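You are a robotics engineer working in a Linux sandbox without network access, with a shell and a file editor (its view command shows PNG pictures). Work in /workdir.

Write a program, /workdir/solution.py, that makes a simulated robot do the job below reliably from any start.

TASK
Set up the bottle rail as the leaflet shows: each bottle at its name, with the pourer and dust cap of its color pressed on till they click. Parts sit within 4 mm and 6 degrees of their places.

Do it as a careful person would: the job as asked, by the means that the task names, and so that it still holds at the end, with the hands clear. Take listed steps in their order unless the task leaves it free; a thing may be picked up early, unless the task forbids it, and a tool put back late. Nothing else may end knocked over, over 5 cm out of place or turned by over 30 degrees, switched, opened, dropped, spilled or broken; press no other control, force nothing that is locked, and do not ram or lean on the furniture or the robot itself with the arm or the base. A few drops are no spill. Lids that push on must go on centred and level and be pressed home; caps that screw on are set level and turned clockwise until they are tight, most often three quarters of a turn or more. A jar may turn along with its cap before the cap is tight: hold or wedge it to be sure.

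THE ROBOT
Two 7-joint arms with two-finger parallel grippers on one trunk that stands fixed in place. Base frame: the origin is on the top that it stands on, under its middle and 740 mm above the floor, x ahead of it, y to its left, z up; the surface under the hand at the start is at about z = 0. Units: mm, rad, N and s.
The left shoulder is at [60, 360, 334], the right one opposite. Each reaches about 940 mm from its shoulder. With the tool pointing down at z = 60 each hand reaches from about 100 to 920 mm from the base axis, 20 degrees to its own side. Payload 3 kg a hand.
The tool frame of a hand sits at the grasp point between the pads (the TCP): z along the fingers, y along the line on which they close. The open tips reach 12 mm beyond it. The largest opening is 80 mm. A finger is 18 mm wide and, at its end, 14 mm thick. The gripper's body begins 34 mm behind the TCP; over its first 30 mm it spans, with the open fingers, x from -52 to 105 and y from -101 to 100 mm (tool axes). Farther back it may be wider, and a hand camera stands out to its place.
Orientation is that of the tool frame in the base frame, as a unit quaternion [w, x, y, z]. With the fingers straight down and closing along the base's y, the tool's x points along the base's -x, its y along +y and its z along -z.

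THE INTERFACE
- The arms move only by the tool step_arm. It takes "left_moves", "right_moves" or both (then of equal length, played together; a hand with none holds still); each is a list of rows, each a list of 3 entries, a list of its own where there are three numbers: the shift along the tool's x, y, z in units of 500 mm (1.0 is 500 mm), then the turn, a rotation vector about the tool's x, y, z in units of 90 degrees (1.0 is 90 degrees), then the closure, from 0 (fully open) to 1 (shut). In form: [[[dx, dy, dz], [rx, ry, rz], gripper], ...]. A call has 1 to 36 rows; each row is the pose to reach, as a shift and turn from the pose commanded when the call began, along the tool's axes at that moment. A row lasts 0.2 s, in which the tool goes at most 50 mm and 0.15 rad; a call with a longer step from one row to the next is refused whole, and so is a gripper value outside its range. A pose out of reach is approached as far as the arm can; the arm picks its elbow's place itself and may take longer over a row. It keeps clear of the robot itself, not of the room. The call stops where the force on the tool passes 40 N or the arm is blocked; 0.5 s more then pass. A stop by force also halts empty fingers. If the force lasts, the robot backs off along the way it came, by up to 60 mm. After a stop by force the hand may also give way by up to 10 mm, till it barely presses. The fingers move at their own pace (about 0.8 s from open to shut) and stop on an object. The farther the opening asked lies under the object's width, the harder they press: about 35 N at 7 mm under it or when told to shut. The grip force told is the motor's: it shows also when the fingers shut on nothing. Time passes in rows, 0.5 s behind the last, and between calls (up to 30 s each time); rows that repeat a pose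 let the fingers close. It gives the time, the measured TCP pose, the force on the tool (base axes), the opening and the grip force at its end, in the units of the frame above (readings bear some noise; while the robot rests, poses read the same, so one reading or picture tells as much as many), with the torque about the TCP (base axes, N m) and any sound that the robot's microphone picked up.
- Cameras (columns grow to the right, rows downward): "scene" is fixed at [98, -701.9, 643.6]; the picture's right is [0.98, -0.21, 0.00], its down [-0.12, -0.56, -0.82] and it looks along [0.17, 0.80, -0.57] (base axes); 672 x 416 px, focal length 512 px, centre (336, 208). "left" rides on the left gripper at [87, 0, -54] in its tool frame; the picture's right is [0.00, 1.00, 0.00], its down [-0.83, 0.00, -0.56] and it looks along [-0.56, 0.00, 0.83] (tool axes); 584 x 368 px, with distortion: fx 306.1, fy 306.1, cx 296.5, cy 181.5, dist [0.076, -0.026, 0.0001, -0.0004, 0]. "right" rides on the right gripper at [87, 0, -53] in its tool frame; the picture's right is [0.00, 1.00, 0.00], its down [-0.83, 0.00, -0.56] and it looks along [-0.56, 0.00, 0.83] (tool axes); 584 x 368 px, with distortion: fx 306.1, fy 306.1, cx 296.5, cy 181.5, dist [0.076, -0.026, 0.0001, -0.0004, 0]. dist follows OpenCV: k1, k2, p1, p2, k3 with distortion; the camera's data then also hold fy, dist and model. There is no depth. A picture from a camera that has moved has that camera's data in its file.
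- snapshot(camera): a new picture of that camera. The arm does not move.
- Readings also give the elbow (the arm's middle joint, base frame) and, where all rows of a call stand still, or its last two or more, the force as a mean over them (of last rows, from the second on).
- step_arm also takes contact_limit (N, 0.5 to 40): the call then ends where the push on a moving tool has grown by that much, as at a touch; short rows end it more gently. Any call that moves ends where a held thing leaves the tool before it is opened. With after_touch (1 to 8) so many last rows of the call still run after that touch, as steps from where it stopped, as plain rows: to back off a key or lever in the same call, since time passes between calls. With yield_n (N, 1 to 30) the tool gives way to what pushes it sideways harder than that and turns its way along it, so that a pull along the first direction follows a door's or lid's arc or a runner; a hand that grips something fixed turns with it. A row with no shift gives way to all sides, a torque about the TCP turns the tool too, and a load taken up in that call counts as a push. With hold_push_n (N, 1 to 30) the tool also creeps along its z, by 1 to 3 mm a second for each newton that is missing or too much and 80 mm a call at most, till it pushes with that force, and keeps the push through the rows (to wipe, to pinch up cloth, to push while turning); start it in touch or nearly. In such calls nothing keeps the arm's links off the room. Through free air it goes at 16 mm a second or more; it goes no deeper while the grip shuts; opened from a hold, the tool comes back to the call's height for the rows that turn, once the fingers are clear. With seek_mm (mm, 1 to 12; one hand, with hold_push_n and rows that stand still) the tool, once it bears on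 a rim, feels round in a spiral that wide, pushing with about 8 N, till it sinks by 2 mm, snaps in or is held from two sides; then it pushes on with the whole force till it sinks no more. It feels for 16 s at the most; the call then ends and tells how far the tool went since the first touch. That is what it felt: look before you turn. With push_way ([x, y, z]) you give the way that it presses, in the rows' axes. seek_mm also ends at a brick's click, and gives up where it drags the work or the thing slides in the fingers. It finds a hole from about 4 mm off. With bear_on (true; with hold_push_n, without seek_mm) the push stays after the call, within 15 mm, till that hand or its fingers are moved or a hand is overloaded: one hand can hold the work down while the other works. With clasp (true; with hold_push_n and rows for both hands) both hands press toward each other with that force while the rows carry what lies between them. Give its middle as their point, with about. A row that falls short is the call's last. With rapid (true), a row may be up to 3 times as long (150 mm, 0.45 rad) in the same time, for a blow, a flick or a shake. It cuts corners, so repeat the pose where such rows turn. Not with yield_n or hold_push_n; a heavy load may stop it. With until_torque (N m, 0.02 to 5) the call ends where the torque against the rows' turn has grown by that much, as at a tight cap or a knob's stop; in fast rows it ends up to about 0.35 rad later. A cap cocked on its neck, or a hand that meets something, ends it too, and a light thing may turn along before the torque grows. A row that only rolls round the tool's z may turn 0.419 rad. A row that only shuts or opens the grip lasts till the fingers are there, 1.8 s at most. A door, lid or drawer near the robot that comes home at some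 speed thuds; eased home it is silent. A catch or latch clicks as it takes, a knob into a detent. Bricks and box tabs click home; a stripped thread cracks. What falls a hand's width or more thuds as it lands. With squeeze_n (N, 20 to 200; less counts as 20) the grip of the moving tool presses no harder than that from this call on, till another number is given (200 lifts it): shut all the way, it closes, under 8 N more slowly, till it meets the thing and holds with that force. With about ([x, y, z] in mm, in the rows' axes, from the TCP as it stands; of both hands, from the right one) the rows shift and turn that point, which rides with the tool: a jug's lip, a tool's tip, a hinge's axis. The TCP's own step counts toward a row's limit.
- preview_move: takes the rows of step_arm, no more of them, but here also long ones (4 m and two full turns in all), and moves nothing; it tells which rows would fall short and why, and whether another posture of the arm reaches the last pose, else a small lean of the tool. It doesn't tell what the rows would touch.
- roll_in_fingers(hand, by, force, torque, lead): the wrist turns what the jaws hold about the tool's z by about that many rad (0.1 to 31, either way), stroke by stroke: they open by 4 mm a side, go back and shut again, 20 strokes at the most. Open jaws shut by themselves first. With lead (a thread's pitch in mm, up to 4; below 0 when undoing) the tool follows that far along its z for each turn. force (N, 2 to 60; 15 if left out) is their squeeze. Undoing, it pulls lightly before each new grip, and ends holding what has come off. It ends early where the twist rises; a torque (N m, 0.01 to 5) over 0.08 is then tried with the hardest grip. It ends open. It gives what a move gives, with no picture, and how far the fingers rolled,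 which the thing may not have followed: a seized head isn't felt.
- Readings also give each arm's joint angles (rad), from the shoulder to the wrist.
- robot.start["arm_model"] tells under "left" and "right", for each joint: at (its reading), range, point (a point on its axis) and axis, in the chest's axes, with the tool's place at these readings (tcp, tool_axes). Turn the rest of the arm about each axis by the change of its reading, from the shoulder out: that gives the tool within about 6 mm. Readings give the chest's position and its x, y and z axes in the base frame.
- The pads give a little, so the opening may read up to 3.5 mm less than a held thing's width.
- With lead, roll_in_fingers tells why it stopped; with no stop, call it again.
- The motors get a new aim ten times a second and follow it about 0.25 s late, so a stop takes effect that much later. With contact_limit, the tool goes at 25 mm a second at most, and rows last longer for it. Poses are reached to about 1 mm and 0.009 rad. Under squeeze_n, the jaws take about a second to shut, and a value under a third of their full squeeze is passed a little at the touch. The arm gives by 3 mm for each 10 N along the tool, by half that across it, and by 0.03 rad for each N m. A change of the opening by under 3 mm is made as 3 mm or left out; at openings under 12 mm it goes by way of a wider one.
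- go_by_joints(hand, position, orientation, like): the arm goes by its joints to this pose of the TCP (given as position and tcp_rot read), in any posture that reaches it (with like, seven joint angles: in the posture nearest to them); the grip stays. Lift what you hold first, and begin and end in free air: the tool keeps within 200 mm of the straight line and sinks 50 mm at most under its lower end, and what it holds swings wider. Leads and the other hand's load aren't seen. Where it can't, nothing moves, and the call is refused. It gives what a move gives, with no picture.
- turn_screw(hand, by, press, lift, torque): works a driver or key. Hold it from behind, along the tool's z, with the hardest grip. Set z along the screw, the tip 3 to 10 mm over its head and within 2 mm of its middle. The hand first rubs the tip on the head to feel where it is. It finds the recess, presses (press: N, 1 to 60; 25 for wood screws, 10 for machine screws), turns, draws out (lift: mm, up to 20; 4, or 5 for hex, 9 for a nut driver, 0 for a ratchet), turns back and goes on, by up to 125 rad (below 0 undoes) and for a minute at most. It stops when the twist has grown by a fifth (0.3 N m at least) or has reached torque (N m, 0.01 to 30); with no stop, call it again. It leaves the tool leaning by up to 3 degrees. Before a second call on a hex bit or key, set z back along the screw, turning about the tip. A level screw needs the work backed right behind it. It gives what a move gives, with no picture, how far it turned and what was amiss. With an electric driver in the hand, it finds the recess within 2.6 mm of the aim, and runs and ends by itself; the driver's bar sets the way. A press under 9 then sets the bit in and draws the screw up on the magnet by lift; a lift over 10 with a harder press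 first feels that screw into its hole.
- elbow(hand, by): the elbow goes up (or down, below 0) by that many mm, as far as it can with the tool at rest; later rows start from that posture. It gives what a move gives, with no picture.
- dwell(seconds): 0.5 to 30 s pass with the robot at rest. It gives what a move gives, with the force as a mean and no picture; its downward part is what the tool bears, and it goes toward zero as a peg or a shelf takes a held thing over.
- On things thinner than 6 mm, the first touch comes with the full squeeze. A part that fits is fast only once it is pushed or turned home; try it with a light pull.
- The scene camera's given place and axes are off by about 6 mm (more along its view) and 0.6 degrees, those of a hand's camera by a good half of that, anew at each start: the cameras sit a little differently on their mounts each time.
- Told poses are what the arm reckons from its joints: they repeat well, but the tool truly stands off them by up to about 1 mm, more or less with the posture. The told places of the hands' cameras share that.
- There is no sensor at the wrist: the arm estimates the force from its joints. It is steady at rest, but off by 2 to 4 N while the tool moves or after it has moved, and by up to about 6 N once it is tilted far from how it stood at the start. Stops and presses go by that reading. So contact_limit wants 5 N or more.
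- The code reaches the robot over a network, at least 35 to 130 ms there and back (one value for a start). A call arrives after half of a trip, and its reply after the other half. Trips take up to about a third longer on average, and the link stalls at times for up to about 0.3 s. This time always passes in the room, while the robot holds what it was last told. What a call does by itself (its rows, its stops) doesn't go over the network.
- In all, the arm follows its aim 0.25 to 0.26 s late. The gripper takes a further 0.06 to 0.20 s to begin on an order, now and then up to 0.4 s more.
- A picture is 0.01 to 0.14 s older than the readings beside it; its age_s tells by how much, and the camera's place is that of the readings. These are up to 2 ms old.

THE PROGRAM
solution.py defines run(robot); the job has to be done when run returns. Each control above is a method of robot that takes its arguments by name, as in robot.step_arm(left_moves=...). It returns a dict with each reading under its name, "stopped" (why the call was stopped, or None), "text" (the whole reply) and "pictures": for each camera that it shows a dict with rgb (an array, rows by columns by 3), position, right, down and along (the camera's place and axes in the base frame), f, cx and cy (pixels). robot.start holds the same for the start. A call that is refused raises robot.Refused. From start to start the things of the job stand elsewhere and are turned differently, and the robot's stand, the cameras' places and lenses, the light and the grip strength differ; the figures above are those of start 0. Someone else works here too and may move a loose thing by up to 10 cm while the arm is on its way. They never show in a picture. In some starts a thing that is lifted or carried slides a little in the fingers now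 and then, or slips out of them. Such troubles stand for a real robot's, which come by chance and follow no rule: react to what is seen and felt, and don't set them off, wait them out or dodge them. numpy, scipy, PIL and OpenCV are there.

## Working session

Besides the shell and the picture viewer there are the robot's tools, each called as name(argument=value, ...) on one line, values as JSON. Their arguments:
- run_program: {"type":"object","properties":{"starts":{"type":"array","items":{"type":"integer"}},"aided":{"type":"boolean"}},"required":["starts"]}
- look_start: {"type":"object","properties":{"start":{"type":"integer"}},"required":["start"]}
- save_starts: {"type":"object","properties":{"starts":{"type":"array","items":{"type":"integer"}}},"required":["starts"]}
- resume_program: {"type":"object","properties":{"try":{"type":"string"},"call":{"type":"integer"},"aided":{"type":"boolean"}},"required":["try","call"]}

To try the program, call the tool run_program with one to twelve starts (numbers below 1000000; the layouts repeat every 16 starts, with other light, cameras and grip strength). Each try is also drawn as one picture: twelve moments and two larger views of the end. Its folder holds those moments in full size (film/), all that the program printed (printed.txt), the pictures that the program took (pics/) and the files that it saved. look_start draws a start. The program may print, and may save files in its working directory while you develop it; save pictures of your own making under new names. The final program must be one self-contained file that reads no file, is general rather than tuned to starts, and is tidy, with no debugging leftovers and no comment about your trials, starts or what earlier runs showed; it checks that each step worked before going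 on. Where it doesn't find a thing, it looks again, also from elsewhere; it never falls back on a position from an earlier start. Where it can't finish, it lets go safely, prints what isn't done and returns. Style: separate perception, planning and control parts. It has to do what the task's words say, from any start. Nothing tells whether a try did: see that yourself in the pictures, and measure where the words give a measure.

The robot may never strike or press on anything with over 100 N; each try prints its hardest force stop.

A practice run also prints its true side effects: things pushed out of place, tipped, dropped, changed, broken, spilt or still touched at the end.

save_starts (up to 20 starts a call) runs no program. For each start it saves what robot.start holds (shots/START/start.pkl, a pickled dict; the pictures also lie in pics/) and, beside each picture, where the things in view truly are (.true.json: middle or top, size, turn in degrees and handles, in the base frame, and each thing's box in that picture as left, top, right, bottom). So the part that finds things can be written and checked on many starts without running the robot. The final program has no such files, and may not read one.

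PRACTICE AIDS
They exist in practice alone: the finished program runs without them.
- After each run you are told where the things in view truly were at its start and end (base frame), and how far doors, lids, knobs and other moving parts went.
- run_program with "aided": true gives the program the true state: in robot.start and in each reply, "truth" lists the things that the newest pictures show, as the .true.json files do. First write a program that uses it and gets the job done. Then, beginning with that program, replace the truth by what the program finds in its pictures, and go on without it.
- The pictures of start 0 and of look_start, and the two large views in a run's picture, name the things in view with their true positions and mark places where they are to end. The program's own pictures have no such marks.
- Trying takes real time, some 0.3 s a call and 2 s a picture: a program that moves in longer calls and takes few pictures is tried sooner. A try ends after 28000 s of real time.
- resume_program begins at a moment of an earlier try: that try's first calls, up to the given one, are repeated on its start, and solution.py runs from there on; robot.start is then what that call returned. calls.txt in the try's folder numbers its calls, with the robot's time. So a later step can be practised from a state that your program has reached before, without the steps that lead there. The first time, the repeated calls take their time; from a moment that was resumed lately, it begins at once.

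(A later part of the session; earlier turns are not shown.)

View /workdir/tmp/m.png

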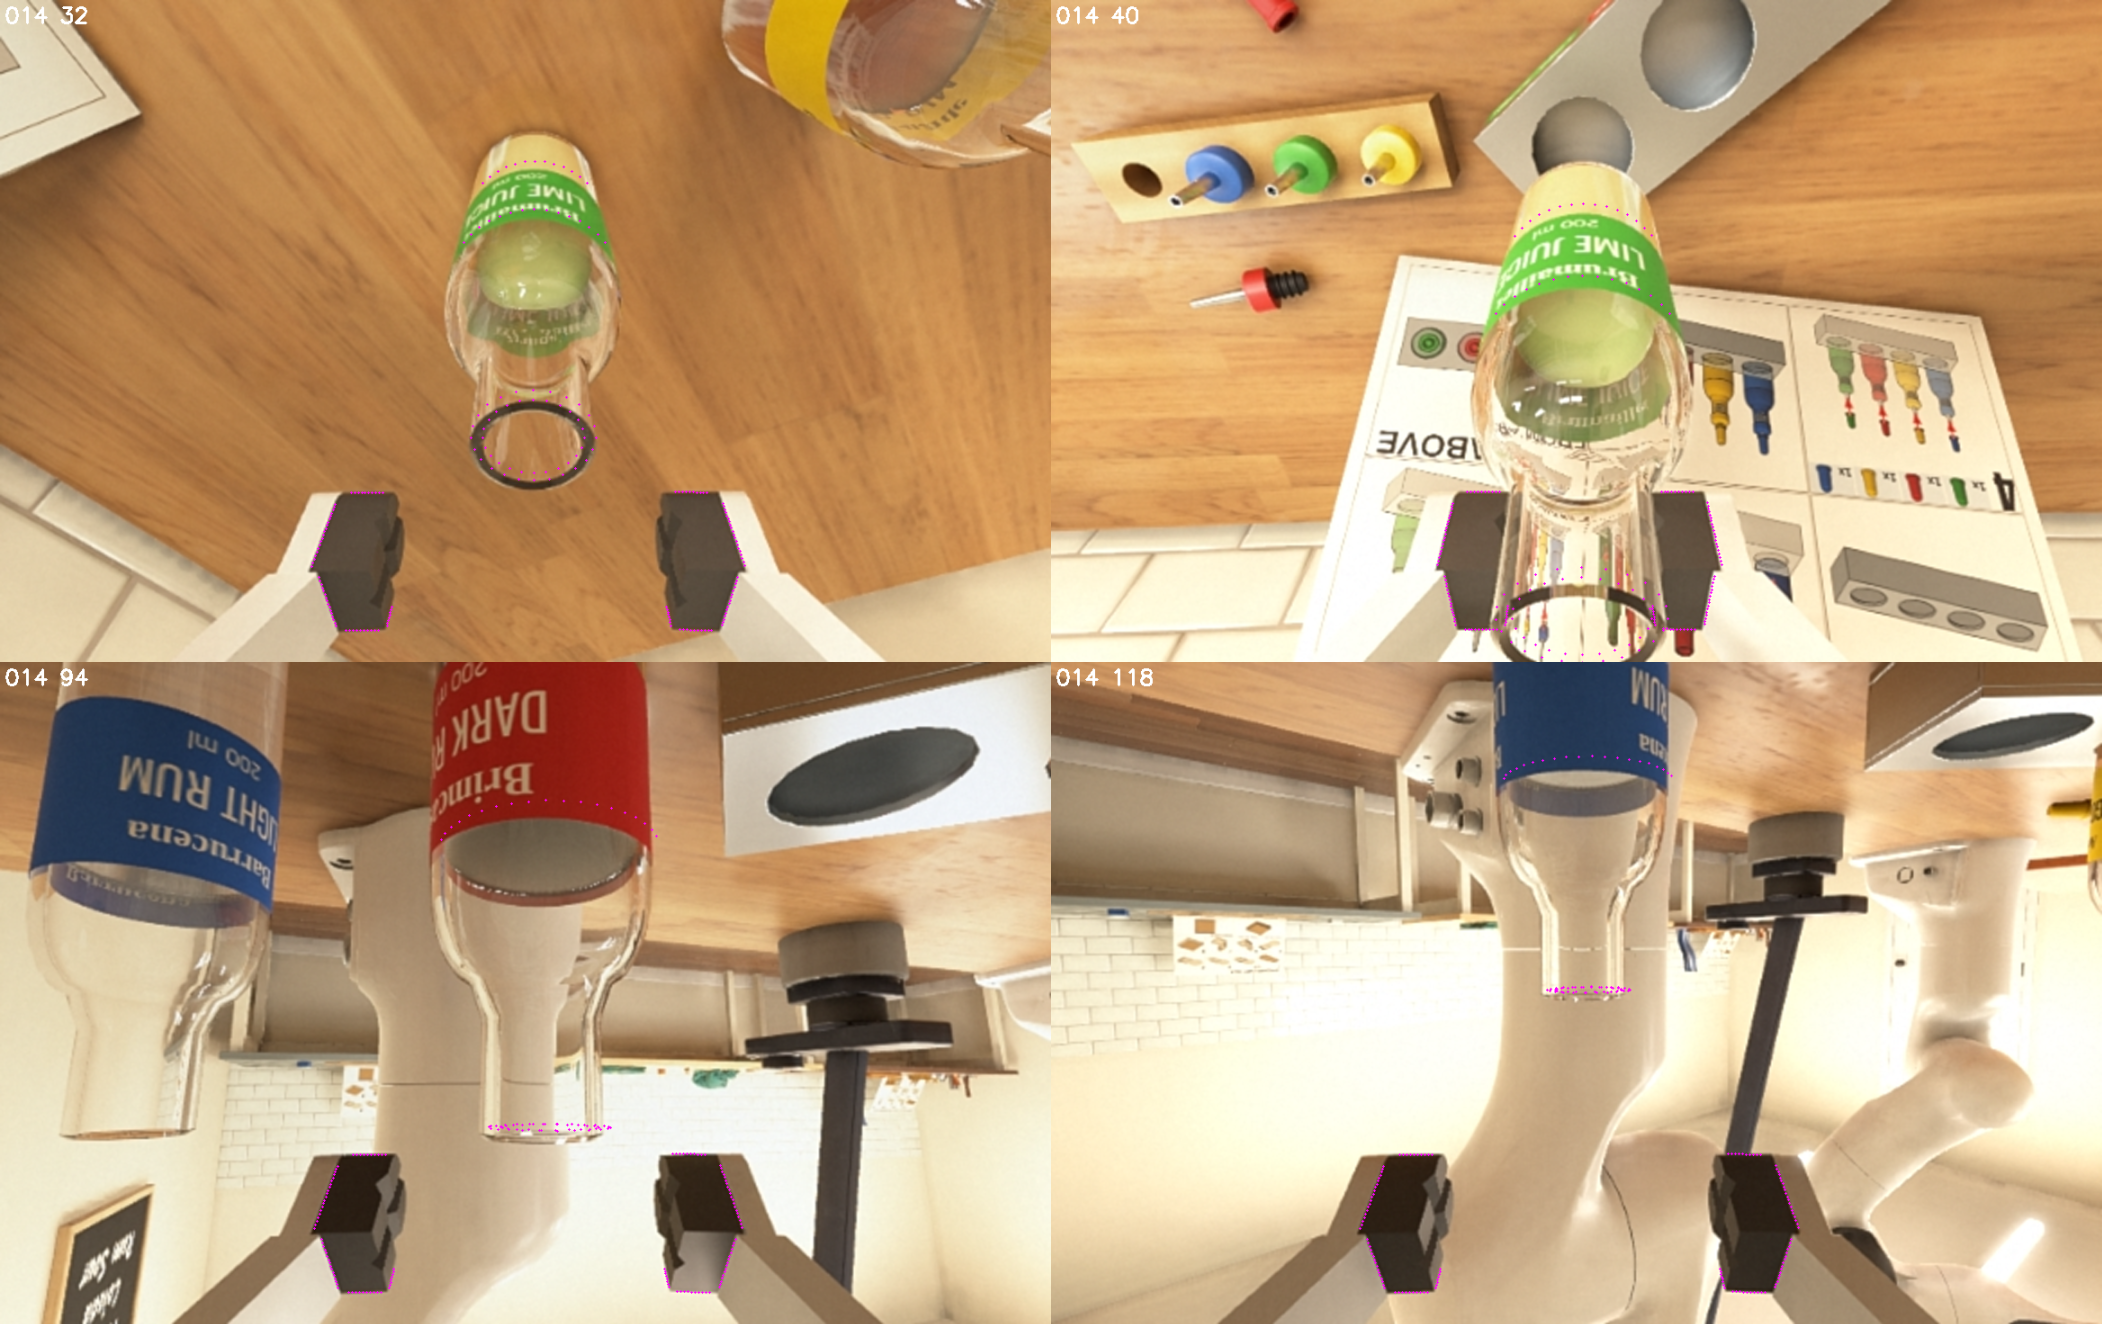

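View /workdir/tmp/m2.png

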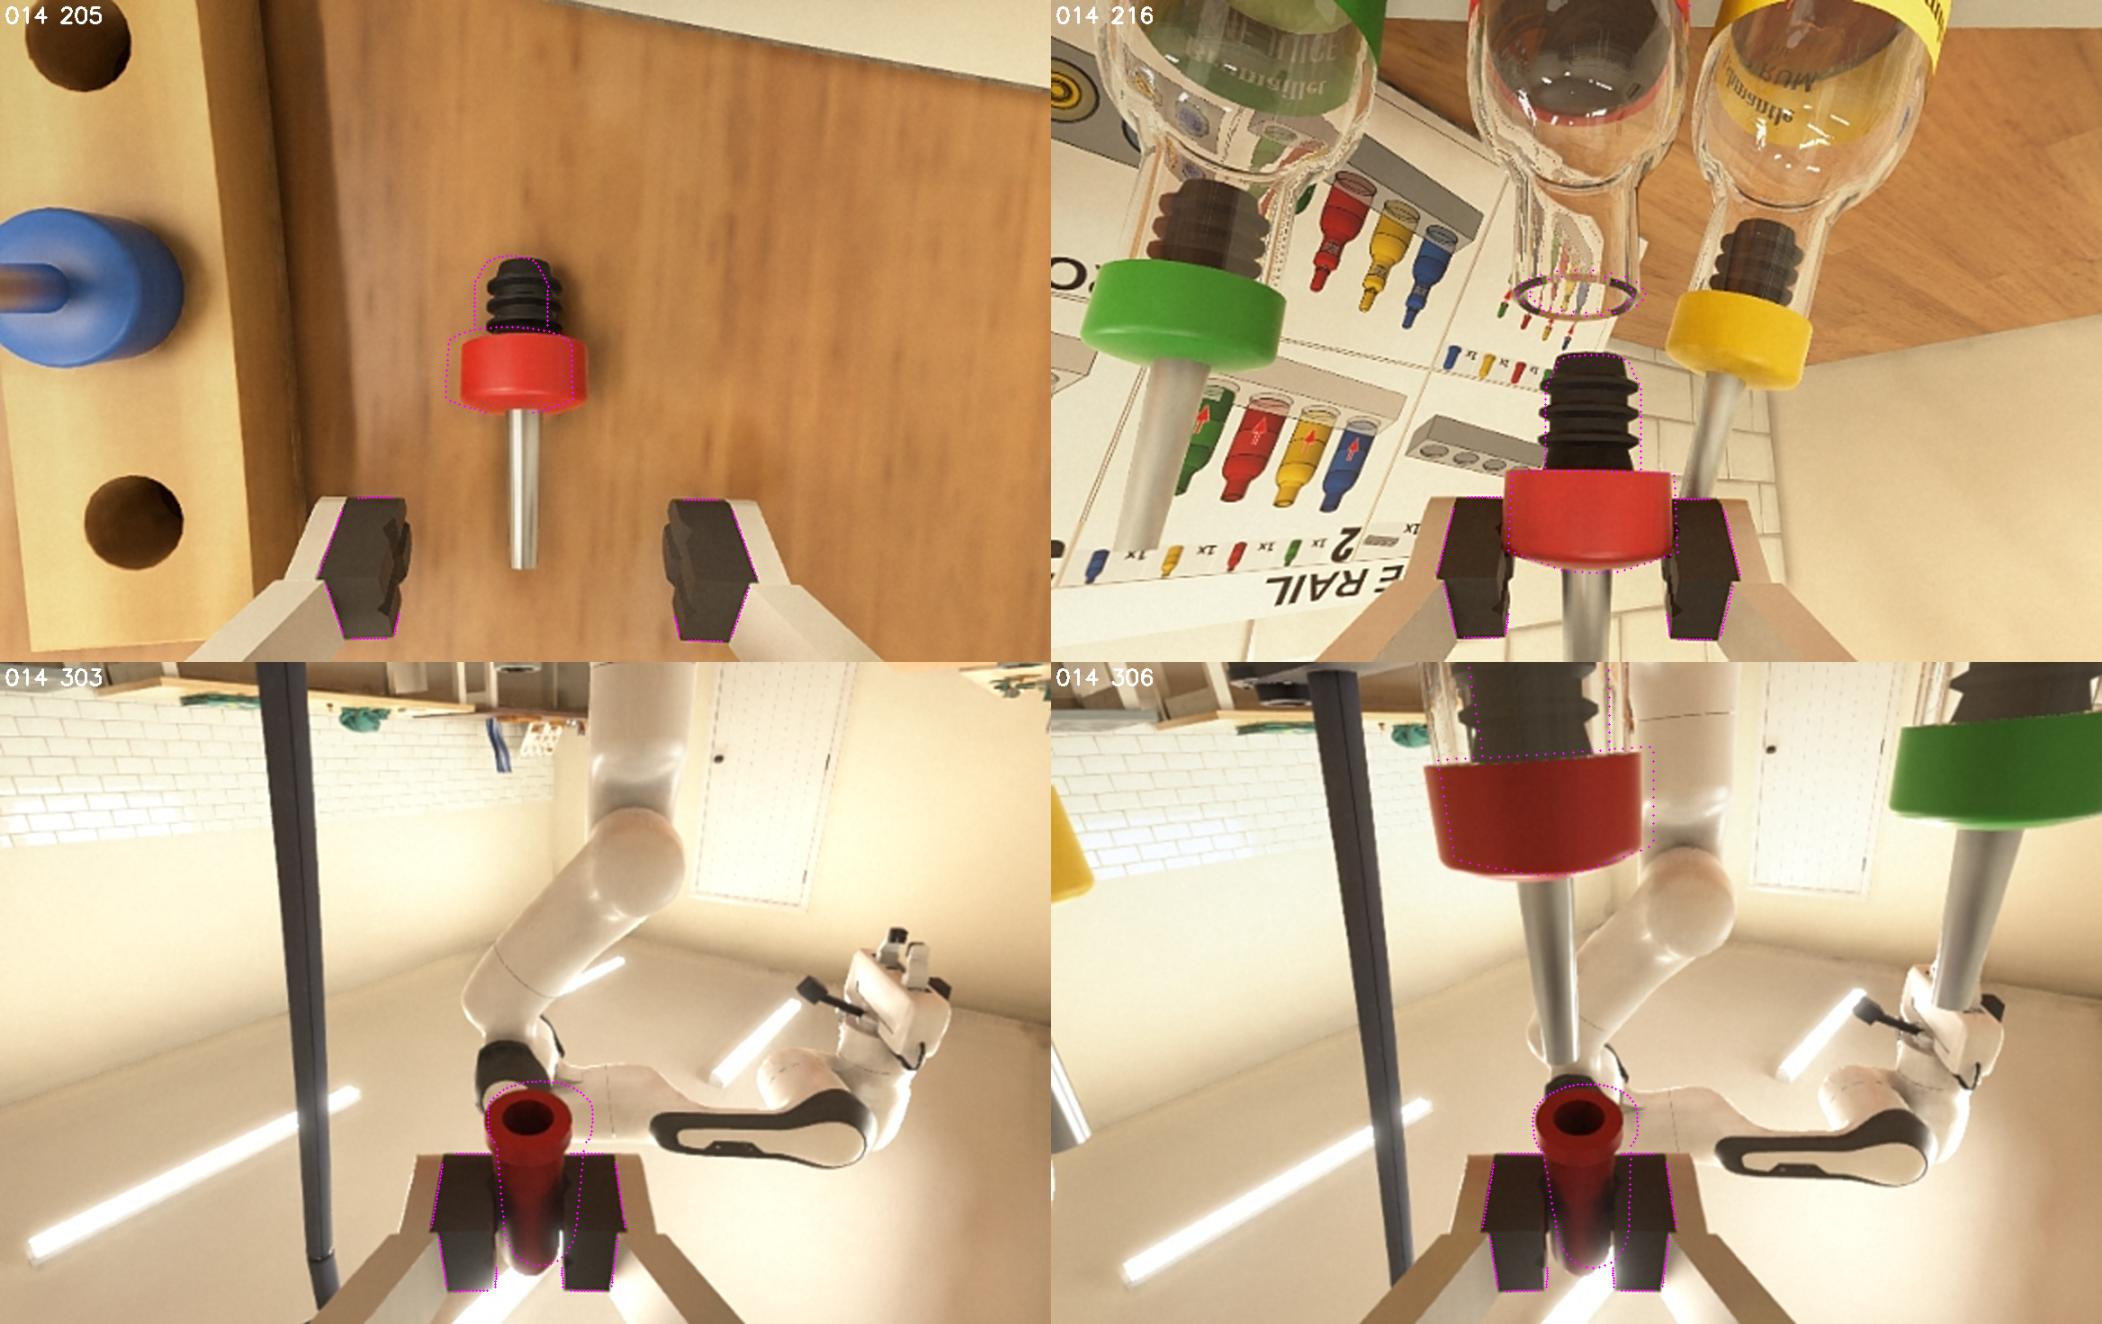

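```bash
cd /workdir && wc -l src/*.py tmp/*.py && cat build.sh && cat src/p1_common.py src/see1.py
```

```text
   159 src/ctl.py
   344 src/job.py
   127 src/kin.py
    43 src/obst.py
   291 src/p1_common.py
   319 src/plan.py
   183 src/see1.py
    22 src/see2.py
   224 src/see3.py
    83 src/see4.py
    10 tmp/a.py
     9 tmp/b.py
    56 tmp/base.py
    43 tmp/bundle.py
    54 tmp/bundle2.py
     7 tmp/c.py
    26 tmp/cam.py
    28 tmp/colstat.py
     7 tmp/d.py
     7 tmp/data.py
    75 tmp/dev.py
    12 tmp/e.py
     8 tmp/f.py
    16 tmp/g.py
    13 tmp/gj.py
    13 tmp/lay.py
    14 tmp/leaf.py
    49 tmp/lib.py
    12 tmp/mkscenes.py
    15 tmp/mont.py
    39 tmp/pad.py
    31 tmp/padfit.py
    13 tmp/prof.py
    47 tmp/survey_run.py
     8 tmp/t.py
    21 tmp/t_diag.py
    13 tmp/t_fix.py
    14 tmp/t_hov.py
    18 tmp/t_parts.py
    42 tmp/t_plan.py
    35 tmp/tune.py
     8 tmp/v.py
  2558 total
#!/bin/bash
# usage: build.sh [dev]
cd /workdir
python3 - "$1" <<'P'
import sys
def head(t): return '# '+'='*86+'\n# '+t+'\n# '+'='*86+'\n\n'
r=lambda f:open('src/'+f+'.py').read().strip('\n')
def sec(t,*fs):
    b='\n\n\n'.join(map(r,fs)); return head(t)+('\n' if b.startswith(('class','def','@')) else '')+b
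s='\n\n\n'.join([r('p1_common'),sec('Perception','see1','see2','see3','see4'),sec('Planning','kin','obst','plan'),sec('Control','ctl','job')])+'\n'
if sys.argv[1]=='dev': s+=open('tmp/dev.py').read()
open('solution.py','w').write(s); compile(s,'s','exec')
P
"""Sets up the bottle rail: the bottles into their wells, then the pourers, then the dust caps.

The file has four parts:
  shapes      the known sizes of the things, and the record of where they are
  perception  finds and measures the things in the pictures of the hand cameras
  planning    kinematics, clearances, and the choice of grasps and paths
  control     moves the arms, checks each step and runs the job

Units are mm, rad, N and s; places are in the base frame unless said otherwise.
"""
import copy
from collections import Counter
from dataclasses import dataclass, field, replace
from functools import cached_property
from itertools import product, takewhile

import cv2
import numpy as np
from scipy.ndimage import map_coordinates
from scipy.sparse.csgraph import dijkstra
from scipy.spatial import cKDTree
from scipy.spatial.transform import Rotation

# ======================================================================================
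# Shapes
# ======================================================================================

COLOURS = ("blue", "yellow", "red", "green")
UP = np.array([0.0, 0.0, 1.0])

RAIL_SIZE = (304.0, 84.0, 50.0)
WELL_OFFSETS = (-111.0, -37.0, 37.0, 111.0)
WELL_RADIUS = 27.5
BLOCK_SIZE = (204.0, 48.0, 28.0)
LEAFLET_SIZE = (420.0, 193.0, 265.0)
LABEL = (46.5, 90.0)
RIM_HEIGHT, RIM_RADII = 153.3, (10.8, 13.3)

# Opposite corners of the boxes that enclose the hand's body, and a finger from its face on.
HAND_BOXES = (
    ((-21, -103, -100), (21, 103, -34)), ((-32, -45, -108), (32, 45, -72)),
    ((-53, -18, -76), (-21, 18, -36)), ((21, -6, -98), (80, 6, -58)), ((72, -17, -75), (111, 17, -34)),
)
FINGER_BOXES = (
    ((-9, 0, -6), (9, 14, 10)), ((-6, 0, 10), (6, 14, 12)),
    ((-10, 7, -18), (10, 21, -6)), ((-11, 12, -34), (11, 27, -18)),
)
# Straight edges of a finger pad, from the middle of its face: start, end, points to measure.
PAD_EDGES = (
    ((8.7, 0.8, 9.56), (8.7, 7.8, 9.56), 10),
    ((8.42, 9.35, 8.0), (8.42, 9.4, -5.0), 20),
    ((8.0, 8.22, -5.44), (-8.0, 8.22, -5.44), 16),
    ((-8.7, 0.6, -5.44), (-8.7, 7.4, -5.44), 10),
    ((-8.7, -0.1, -5.2), (-8.7, -0.17, -1.0), 8),
)


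def unit(vector):
    return vector / np.linalg.norm(vector, axis=-1, keepdims=True)


def turn_y(angle):
    c, s = np.cos(angle), np.sin(angle)
    zero, one = np.zeros_like(c), np.ones_like(c)
    return np.stack([c, zero, s, zero, one, zero, -s, zero, c], -1).reshape(np.shape(c) + (3, 3))


def turn_z(angle):
    c, s = np.cos(angle), np.sin(angle)
    zero, one = np.zeros_like(c), np.ones_like(c)
    return np.stack([c, -s, zero, s, c, zero, zero, zero, one], -1).reshape(np.shape(c) + (3, 3))


def turn_by(rotation_vector):
    return Rotation.from_rotvec(rotation_vector).as_matrix()


def turn_between(a, b):
    """The least rotation that takes the direction a to the direction b."""
    normal = np.cross(a, b) + [0.0, 1e-12, 0.0]
    sine = np.linalg.norm(normal, axis=-1, keepdims=True)
    return turn_by(normal / sine * np.arctan2(sine, (a * b).sum(axis=-1, keepdims=True)))


def angle_between(a, b):
    return float(np.arccos(np.clip(a @ b, -1.0, 1.0)))


def direction(azimuth, elevation=0.0):
    flat = np.cos(elevation)
    return np.array([flat * np.cos(azimuth), flat * np.sin(azimuth), np.sin(elevation)])


def lattice(*steps):
    return np.stack(np.meshgrid(*steps, indexing="ij"), -1).reshape(-1, len(steps))


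def circle(centre, radius, count):
    angles = np.arange(count) * 2 * np.pi / count
    return centre + radius * np.c_[np.cos(angles), np.sin(angles), np.zeros(count)]


def box_corners(box):
    return lattice(*np.transpose(box))


def box_surface(size, spacing):
    """Points on the top and the sides of a box that stands on the origin."""
    points = lattice(*(np.linspace(-1, 1, int(length / spacing) + 2) for length in size))
    outer = (np.abs(points[:, :2]).max(axis=1) == 1) | (points[:, 2] == 1)
    return (points[outer] + UP) * size / 2


def finger_boxes(opening):
    """Boxes that enclose the two fingers, in the tool's axes."""
    boxes = np.array(FINGER_BOXES, float) + [0, opening / 2, 0]
    return np.concatenate([boxes, np.sort(boxes * [1, -1, 1], axis=1)])


@dataclass(frozen=True)
class Pose:
    position: np.ndarray
    rotation: np.ndarray

    def shifted(self, shift):
        return Pose(self.position + shift, self.rotation)

    def to_base(self, points):
        return np.asarray(points, float) @ self.rotation.T + self.position

    def to_local(self, points):
        return (np.asarray(points, float) - self.position) @ self.rotation

    def carry(self, local):
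        """The pose in the base frame of what has that pose in this one's axes."""
        return Pose(self.to_base(local.position), self.rotation @ local.rotation)

    def relative(self, other):
        """The other pose in this one's axes."""
        return Pose(self.to_local(other.position), self.rotation.T @ other.rotation)

    def towards(self, other, share):
        """The pose that share of the straight way to the other one."""
        turn = Rotation.from_matrix(self.rotation.T @ other.rotation).as_rotvec()
        return Pose(self.position + share * (other.position - self.position),
                    self.rotation @ turn_by(share * turn))

    def gap(self, other):
        """Distance and angle to the other pose."""
        return (float(np.linalg.norm(other.position - self.position)),
                float(Rotation.from_matrix(self.rotation.T @ other.rotation).magnitude()))


ORIGIN = Pose(np.zeros(3), np.eye(3))


def tool_rotation(azimuth, lean=0.0):
    """The tool pointing down, then leant to point along the azimuth.

    The camera rides on the side opposite the azimuth: low for a lean above 0, high below 0.
    """
    return turn_z(azimuth) @ turn_y(np.pi - np.asarray(lean, float))


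@dataclass(frozen=True)
class Shape:
    """A turned part, along its axis from the end that is lowest in the finished rail.

    bands   convex pieces: what shows them, and their profile as (height, radius) pairs
    middle  the height of the middle of its coloured piece
    rests   the ways it stands or lies: the axis' elevation, and how high the middle then is
    patch   the least and the most area that its colour covers in a view
    seat    the height in the part below it at which it sits, and how deep it goes on or in
    """
    bands: tuple
    middle: float
    rests: tuple
    patch: tuple
    seat: tuple

    @property
    def length(self):
        return self.bands[-1][1][-1][0]

    def radius_at(self, height):
        return np.interp(height, *np.concatenate([profile for _, profile in self.bands]).T)


STANDING = np.pi / 2
SHAPES = {
    "bottle": Shape(
        bands=((None, ((0, 26), (108, 26), (127, 14))), (None, ((127, 14), (155, 14)))),
        middle=68.0, rests=((STANDING, 68.0),), patch=(150, 5000), seat=(8.0, 42.0)),
    "pourer": Shape(
        bands=(("dark", ((0, 6.9), (5, 9.2), (21, 8.8))),
               ("colour", ((21, 14.8), (33.5, 14.8), (36.5, 6))),
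               (None, ((36.5, 4.4), (69.5, 3.1)))),
        middle=28.0, rests=((STANDING, 35.0), (0.37, 16.5), (-0.03, 14.8), (-0.33, 16.3)),
        patch=(200, 1300), seat=(134.0, 21.0)),
    "cap": Shape(
        bands=(("colour", ((0, 9.2), (3.2, 9.2))),
               ("colour", ((3.2, 8.1), (27, 6.9), (30, 5.8), (31.5, 3.6)))),
        middle=15.5, rests=((STANDING, 15.5), (-0.07, 8.0)), patch=(120, 900), seat=(42.0, 27.5)),
}
BELOW = {"pourer": "bottle", "cap": "pourer"}


@dataclass(frozen=True)
class Part:
    """A bottle, pourer or cap. Its pose has z along its axis; score tells how well it was seen."""
    kind: str
    colour: str
    pose: Pose
    score: float = 0.0

    @property
    def name(self):
        return f"{self.colour} {self.kind}"

    @property
    def shape(self):
        return SHAPES[self.kind]

    @property
    def axis(self):
        return self.pose.rotation[:, 2]

    @property
    def middle(self):
        return self.point(self.shape.middle)

    @property
    def azimuth(self):
        return float(np.arctan2(self.axis[1], self.axis[0]))

    @property
    def standing(self):
        return self.axis[2] > 0.9

    def point(self, height):
        return self.pose.position + height * self.axis

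    def at(self, pose):
        return replace(self, pose=pose)

    def surface(self):
        heights = np.linspace(0, self.shape.length, 24)
        rings = [circle(height * UP, radius, int(6 + radius / 2))
                 for height, radius in zip(heights, self.shape.radius_at(heights))]
        return self.pose.to_base(np.concatenate(rings))


def resting(kind, colour, middle, azimuth, elevation):
    rotation = turn_z(azimuth) @ turn_y(STANDING - elevation)
    return Part(kind, colour, Pose(middle - SHAPES[kind].middle * rotation[:, 2], rotation))


@dataclass
class Scene:
    """Where the things are, as far as they have been seen."""
    rail: Pose = None
    plates: list = None
    block: Pose = None
    leaflet: Pose = None
    parts: dict = field(default_factory=dict)

    def with_part(self, part):
        return replace(self, parts={**self.parts, part.name: part})

    def without(self, part):
        return replace(self, parts={name: other for name, other in self.parts.items() if name != part.name})

    def seat(self, part):
        """Where the part's lower end belongs."""
        height = part.shape.seat[0]
        if part.kind == "bottle":
            return self.rail.to_base([WELL_OFFSETS[self.plates.index(part.colour)], 0.0, height])
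        return self.parts[f"{part.colour} {BELOW[part.kind]}"].point(height)

    def surface(self):
        """Points all over the things."""
        points = [part.surface() for part in self.parts.values()]
        if self.rail:
            points.append(self.rail.to_base(box_surface(RAIL_SIZE, 10)))
        if self.block:
            points.append(self.block.to_base(box_surface(BLOCK_SIZE, 7)))
        if self.leaflet:
            sheets = lattice(np.linspace(-0.5, 0.5, 31), np.linspace(-0.5, 0.5, 45), [0.0])
            sheets[:, 2] = 1 - 2 * np.abs(sheets[:, 1])
            points.append(self.leaflet.to_base(sheets * LEAFLET_SIZE))
        return points
class Picture:
    """One picture of a hand camera, with the camera's pose and maps of what its pixels show."""

    def __init__(self, shot, camera, tool, opening):
        self.rgb = np.asarray(shot["rgb"], np.float32)
        self.camera, self.tool, self.opening = camera, tool, opening
        self.focal = np.array([shot["f"], shot.get("fy", shot["f"])])
        self.centre = np.array([shot["cx"], shot["cy"]])
        self.distortion = np.array(shot.get("dist", np.zeros(5)), float)

    def seen_from(self, camera, tool):
        """The same picture with other poses of the camera and the tool."""
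        other = copy.copy(self)
        other.maps = self.maps
        other.camera, other.tool = camera, tool
        return other

    def behind(self, parts):
        """The same picture with what these parts cover marked as hidden."""
        other = copy.copy(self)
        covered = self.mask([part.surface() for part in parts], 2)
        other.maps = {**self.maps, "open": self.maps["open"] * ~covered}
        return other

    def project(self, points):
        local = self.camera.to_local(points)
        flat = np.clip(local[..., :2] / np.maximum(local[..., 2:], 1.0), -5.0, 5.0)
        k1, k2, p1, p2 = self.distortion[:4]
        square = np.minimum((flat ** 2).sum(axis=-1, keepdims=True), 1.6)
        bent = flat * (1 + k1 * square + k2 * square ** 2 + 2 * (flat @ [[p2], [p1]]))
        return (bent + square * [p2, p1]) * self.focal + self.centre

    def on_plane(self, pixels, height):
        """Where the rays through the pixels meet the level plane at that height."""
        flat = ((np.asarray(pixels, float) - self.centre) / self.focal).reshape(-1, 1, 2)
        flat = cv2.undistortPoints(flat, np.eye(3), self.distortion)[:, 0]
        rays = np.c_[flat, np.ones(len(flat))] @ self.camera.rotation.T
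        lengths = (height - self.camera.position[2]) / np.minimum(rays[:, 2:], -1e-3)
        return (self.camera.position + lengths * rays).reshape(np.shape(pixels)[:-1] + (3,))

    def sample(self, name, pixels, outside=0.0):
        """A map's values at the pixels."""
        pixels = np.asarray(pixels, np.float32)
        return map_coordinates(self.maps[name], [pixels[..., 1], pixels[..., 0]], order=1,
                               cval=outside)

    def shows(self, points):
        """Which of the points are in the picture and not behind a finger."""
        return self.sample("open", self.project(points)) > 0.99

    def mask(self, solids, margin=0):
        """The pixels that convex solids, given by their corners, cover."""
        covered = np.zeros(self.rgb.shape[:2], np.uint8)
        for corners in solids:
            hull = cv2.convexHull(np.round(self.project(corners)).astype(np.int32))
            cv2.fillConvexPoly(covered, hull, 1)
        return cv2.dilate(covered, np.ones((2 * margin + 1,) * 2, np.uint8)) > 0

    @cached_property
    def maps(self):
        """Each colour's map is about 1 on a part of that colour and 0 or less elsewhere."""
        red, green, blue = cv2.GaussianBlur(self.rgb, (0, 0), 0.6).transpose(2, 0, 1)
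        total = red + green + blue + 60
        maps = {
            "green": (green - np.maximum(red, blue)) / total / 0.17,
            "blue": (blue - red) / total / 0.18,
            "red": ((red - 2 * green + blue) / total - 0.06) / 0.26,
            "yellow": (np.minimum(2 * green - red - blue, red - blue) / total - 0.04) / 0.15,
            "dark": (150 - np.maximum(red, np.maximum(green, blue))) / 100,
            "bright": (total - 60) / 400,
            "pale": 1 - (np.abs(red - green) + np.abs(green - blue)) / total / 0.24,
        }
        maps["yellow"] -= 2 * cv2.dilate(np.maximum(maps["green"], 0), np.ones((5, 5)))
        fingers = [self.tool.to_base(box_corners(box)) for box in finger_boxes(self.opening)]
        maps["open"] = (~self.mask(fingers, 1)).astype(np.float32)
        return maps


@dataclass
class Edge:
    """Points of a thing's outline in its own axes, and the map that falls there, going outward."""
    points: np.ndarray
    tangents: np.ndarray
    inside: np.ndarray
    shown_by: str
    on_finger: bool = False


def straight_edge(start, end, inside, shown_by, count, **options):
    points = np.linspace(start, end, count + 2)[1:-1]
    tangents = np.tile(unit(np.subtract(end, start)), (count, 1))
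    return Edge(points, tangents, np.array(inside, float), shown_by, **options)


def round_edge(centre, radius, shown_by, count, hole=False, **options):
    points = circle(centre, radius, count)
    inside = 2 * points - centre if hole else np.array(centre, float)
    return Edge(points, np.cross(UP, points - centre) / radius, inside, shown_by, **options)


def edge_pixels(picture, pose, edge):
    """Where an edge lies in the picture: its pixels, and the directions along it and outward."""
    pixels = picture.project(pose.to_base(edge.points))
    along = unit(picture.project(pose.to_base(edge.points + 0.1 * edge.tangents)) - pixels + 1e-9)
    normals = along[:, ::-1] * [1.0, -1.0]
    outward = ((pixels - picture.project(pose.to_base(edge.inside))) * normals).sum(axis=1)
    return pixels, along, normals * np.where(outward < 0, -1.0, 1.0)[:, None]


def best_shift(picture, pose, outline, shifts, blur):
    """The one of the shifts that puts the outline on the most edges, give or take blur pixels."""
    scores = np.zeros(len(shifts))
    for edge in outline:
        normals = edge_pixels(picture, pose, edge)[2][::2]
        pixels = picture.project(pose.to_base(edge.points[::2]) + shifts[:, None])
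        inner, outer = (picture.sample(edge.shown_by, pixels + side * normals, np.nan) for side in (-blur, blur))
        scores += np.nansum((inner - outer).clip(-0.4, 0.4), axis=1)
    return shifts[scores.argmax()]


def match_edge(picture, pose, edge, reach):
    """Seeks the edge within reach pixels: its points, their normals, pixels and weights."""
    pixels, along, normals = edge_pixels(picture, pose, edge)
    steps = np.arange(-reach - 1.5, reach + 1.6, 0.5)
    probes = pixels[:, None] + steps[:, None] * normals[:, None]
    values = sum(picture.sample(edge.shown_by, probes + side * along[:, None], np.nan)
                 for side in (-0.7, 0.7)) / 2
    if not edge.on_finger:
        values[picture.sample("open", probes) < 0.99] = np.nan
    fall = values[:, :-4] - values[:, 4:]
    in_view = np.isfinite(fall[:, fall.shape[1] // 2])
    fall = np.nan_to_num(fall)
    steps = steps[2:-2]
    peaks = (fall[:, 1:-1] >= fall[:, :-2]) & (fall[:, 1:-1] >= fall[:, 2:])
    best = (peaks * fall[:, 1:-1] / (1 + (steps[1:-1] / (reach + 1)) ** 2)).argmax(axis=1) + 1
    before, at, after = (fall[np.arange(len(fall)), best + k] for k in (-1, 0, 1))
    offsets = steps[best] + np.clip(0.25 * (after - before) / (2 * at - before - after + 1e-6), -0.5, 0.5)
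    weights = np.clip(at / 0.2 - 0.25, 0, 1) * (at >= np.maximum(before, after))
    found = pixels + offsets[:, None] * normals
    return edge.points[in_view], normals[in_view], found[in_view], weights[in_view]


@dataclass
class Fit:
    values: np.ndarray
    pose: Pose
    support: float
    points: int


def fit_outline(pictures, place, outline, spread, reaches):
    """Finds the values for which the thing's outline, at the pose place(values), lies on edges.

    The values start from zero and are held to it loosely, by their spread. The support is the
    share of the outline in view that was met.
    """
    spread = np.array(spread, float)
    values = np.zeros(len(spread))
    for reach in reaches:
        pose, matches = place(values), []
        for picture in pictures:
            parts = [match_edge(picture, pose, edge, reach) for edge in outline(pose, picture)]
            if parts:
                matches.append((picture, *map(np.concatenate, zip(*parts))))
        if sum(len(match[1]) for match in matches) < 6:
            return Fit(values, pose, 0.0, 0)
        weights = np.concatenate([match[4] for match in matches])

        def misses(trial):
            moved = place(trial)
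            return np.concatenate([((picture.project(moved.to_base(points)) - found) * normals).sum(1)
                                   for picture, points, normals, found, _ in matches])

        miss = misses(values)
        slopes = np.stack([(misses(values + 0.01 * step) - miss) / 0.01 for step in np.diag(spread)], 1)
        step = np.zeros(len(spread))
        for scale in np.geomspace(reach, max(reach / 4, 0.6), 5):
            trust = 0.5 * weights / (1 + ((miss + slopes @ step) / scale) ** 2) ** 2
            step = np.linalg.solve(slopes.T * trust @ slopes + np.eye(len(spread)),
                                   -slopes.T * trust @ miss - values / spread)
        values = values + step * spread
    met = np.minimum(2 * weights, 1) / (1 + (misses(values) / 1.0) ** 2)
    return Fit(values, place(values), float(met.mean()), len(met))
```

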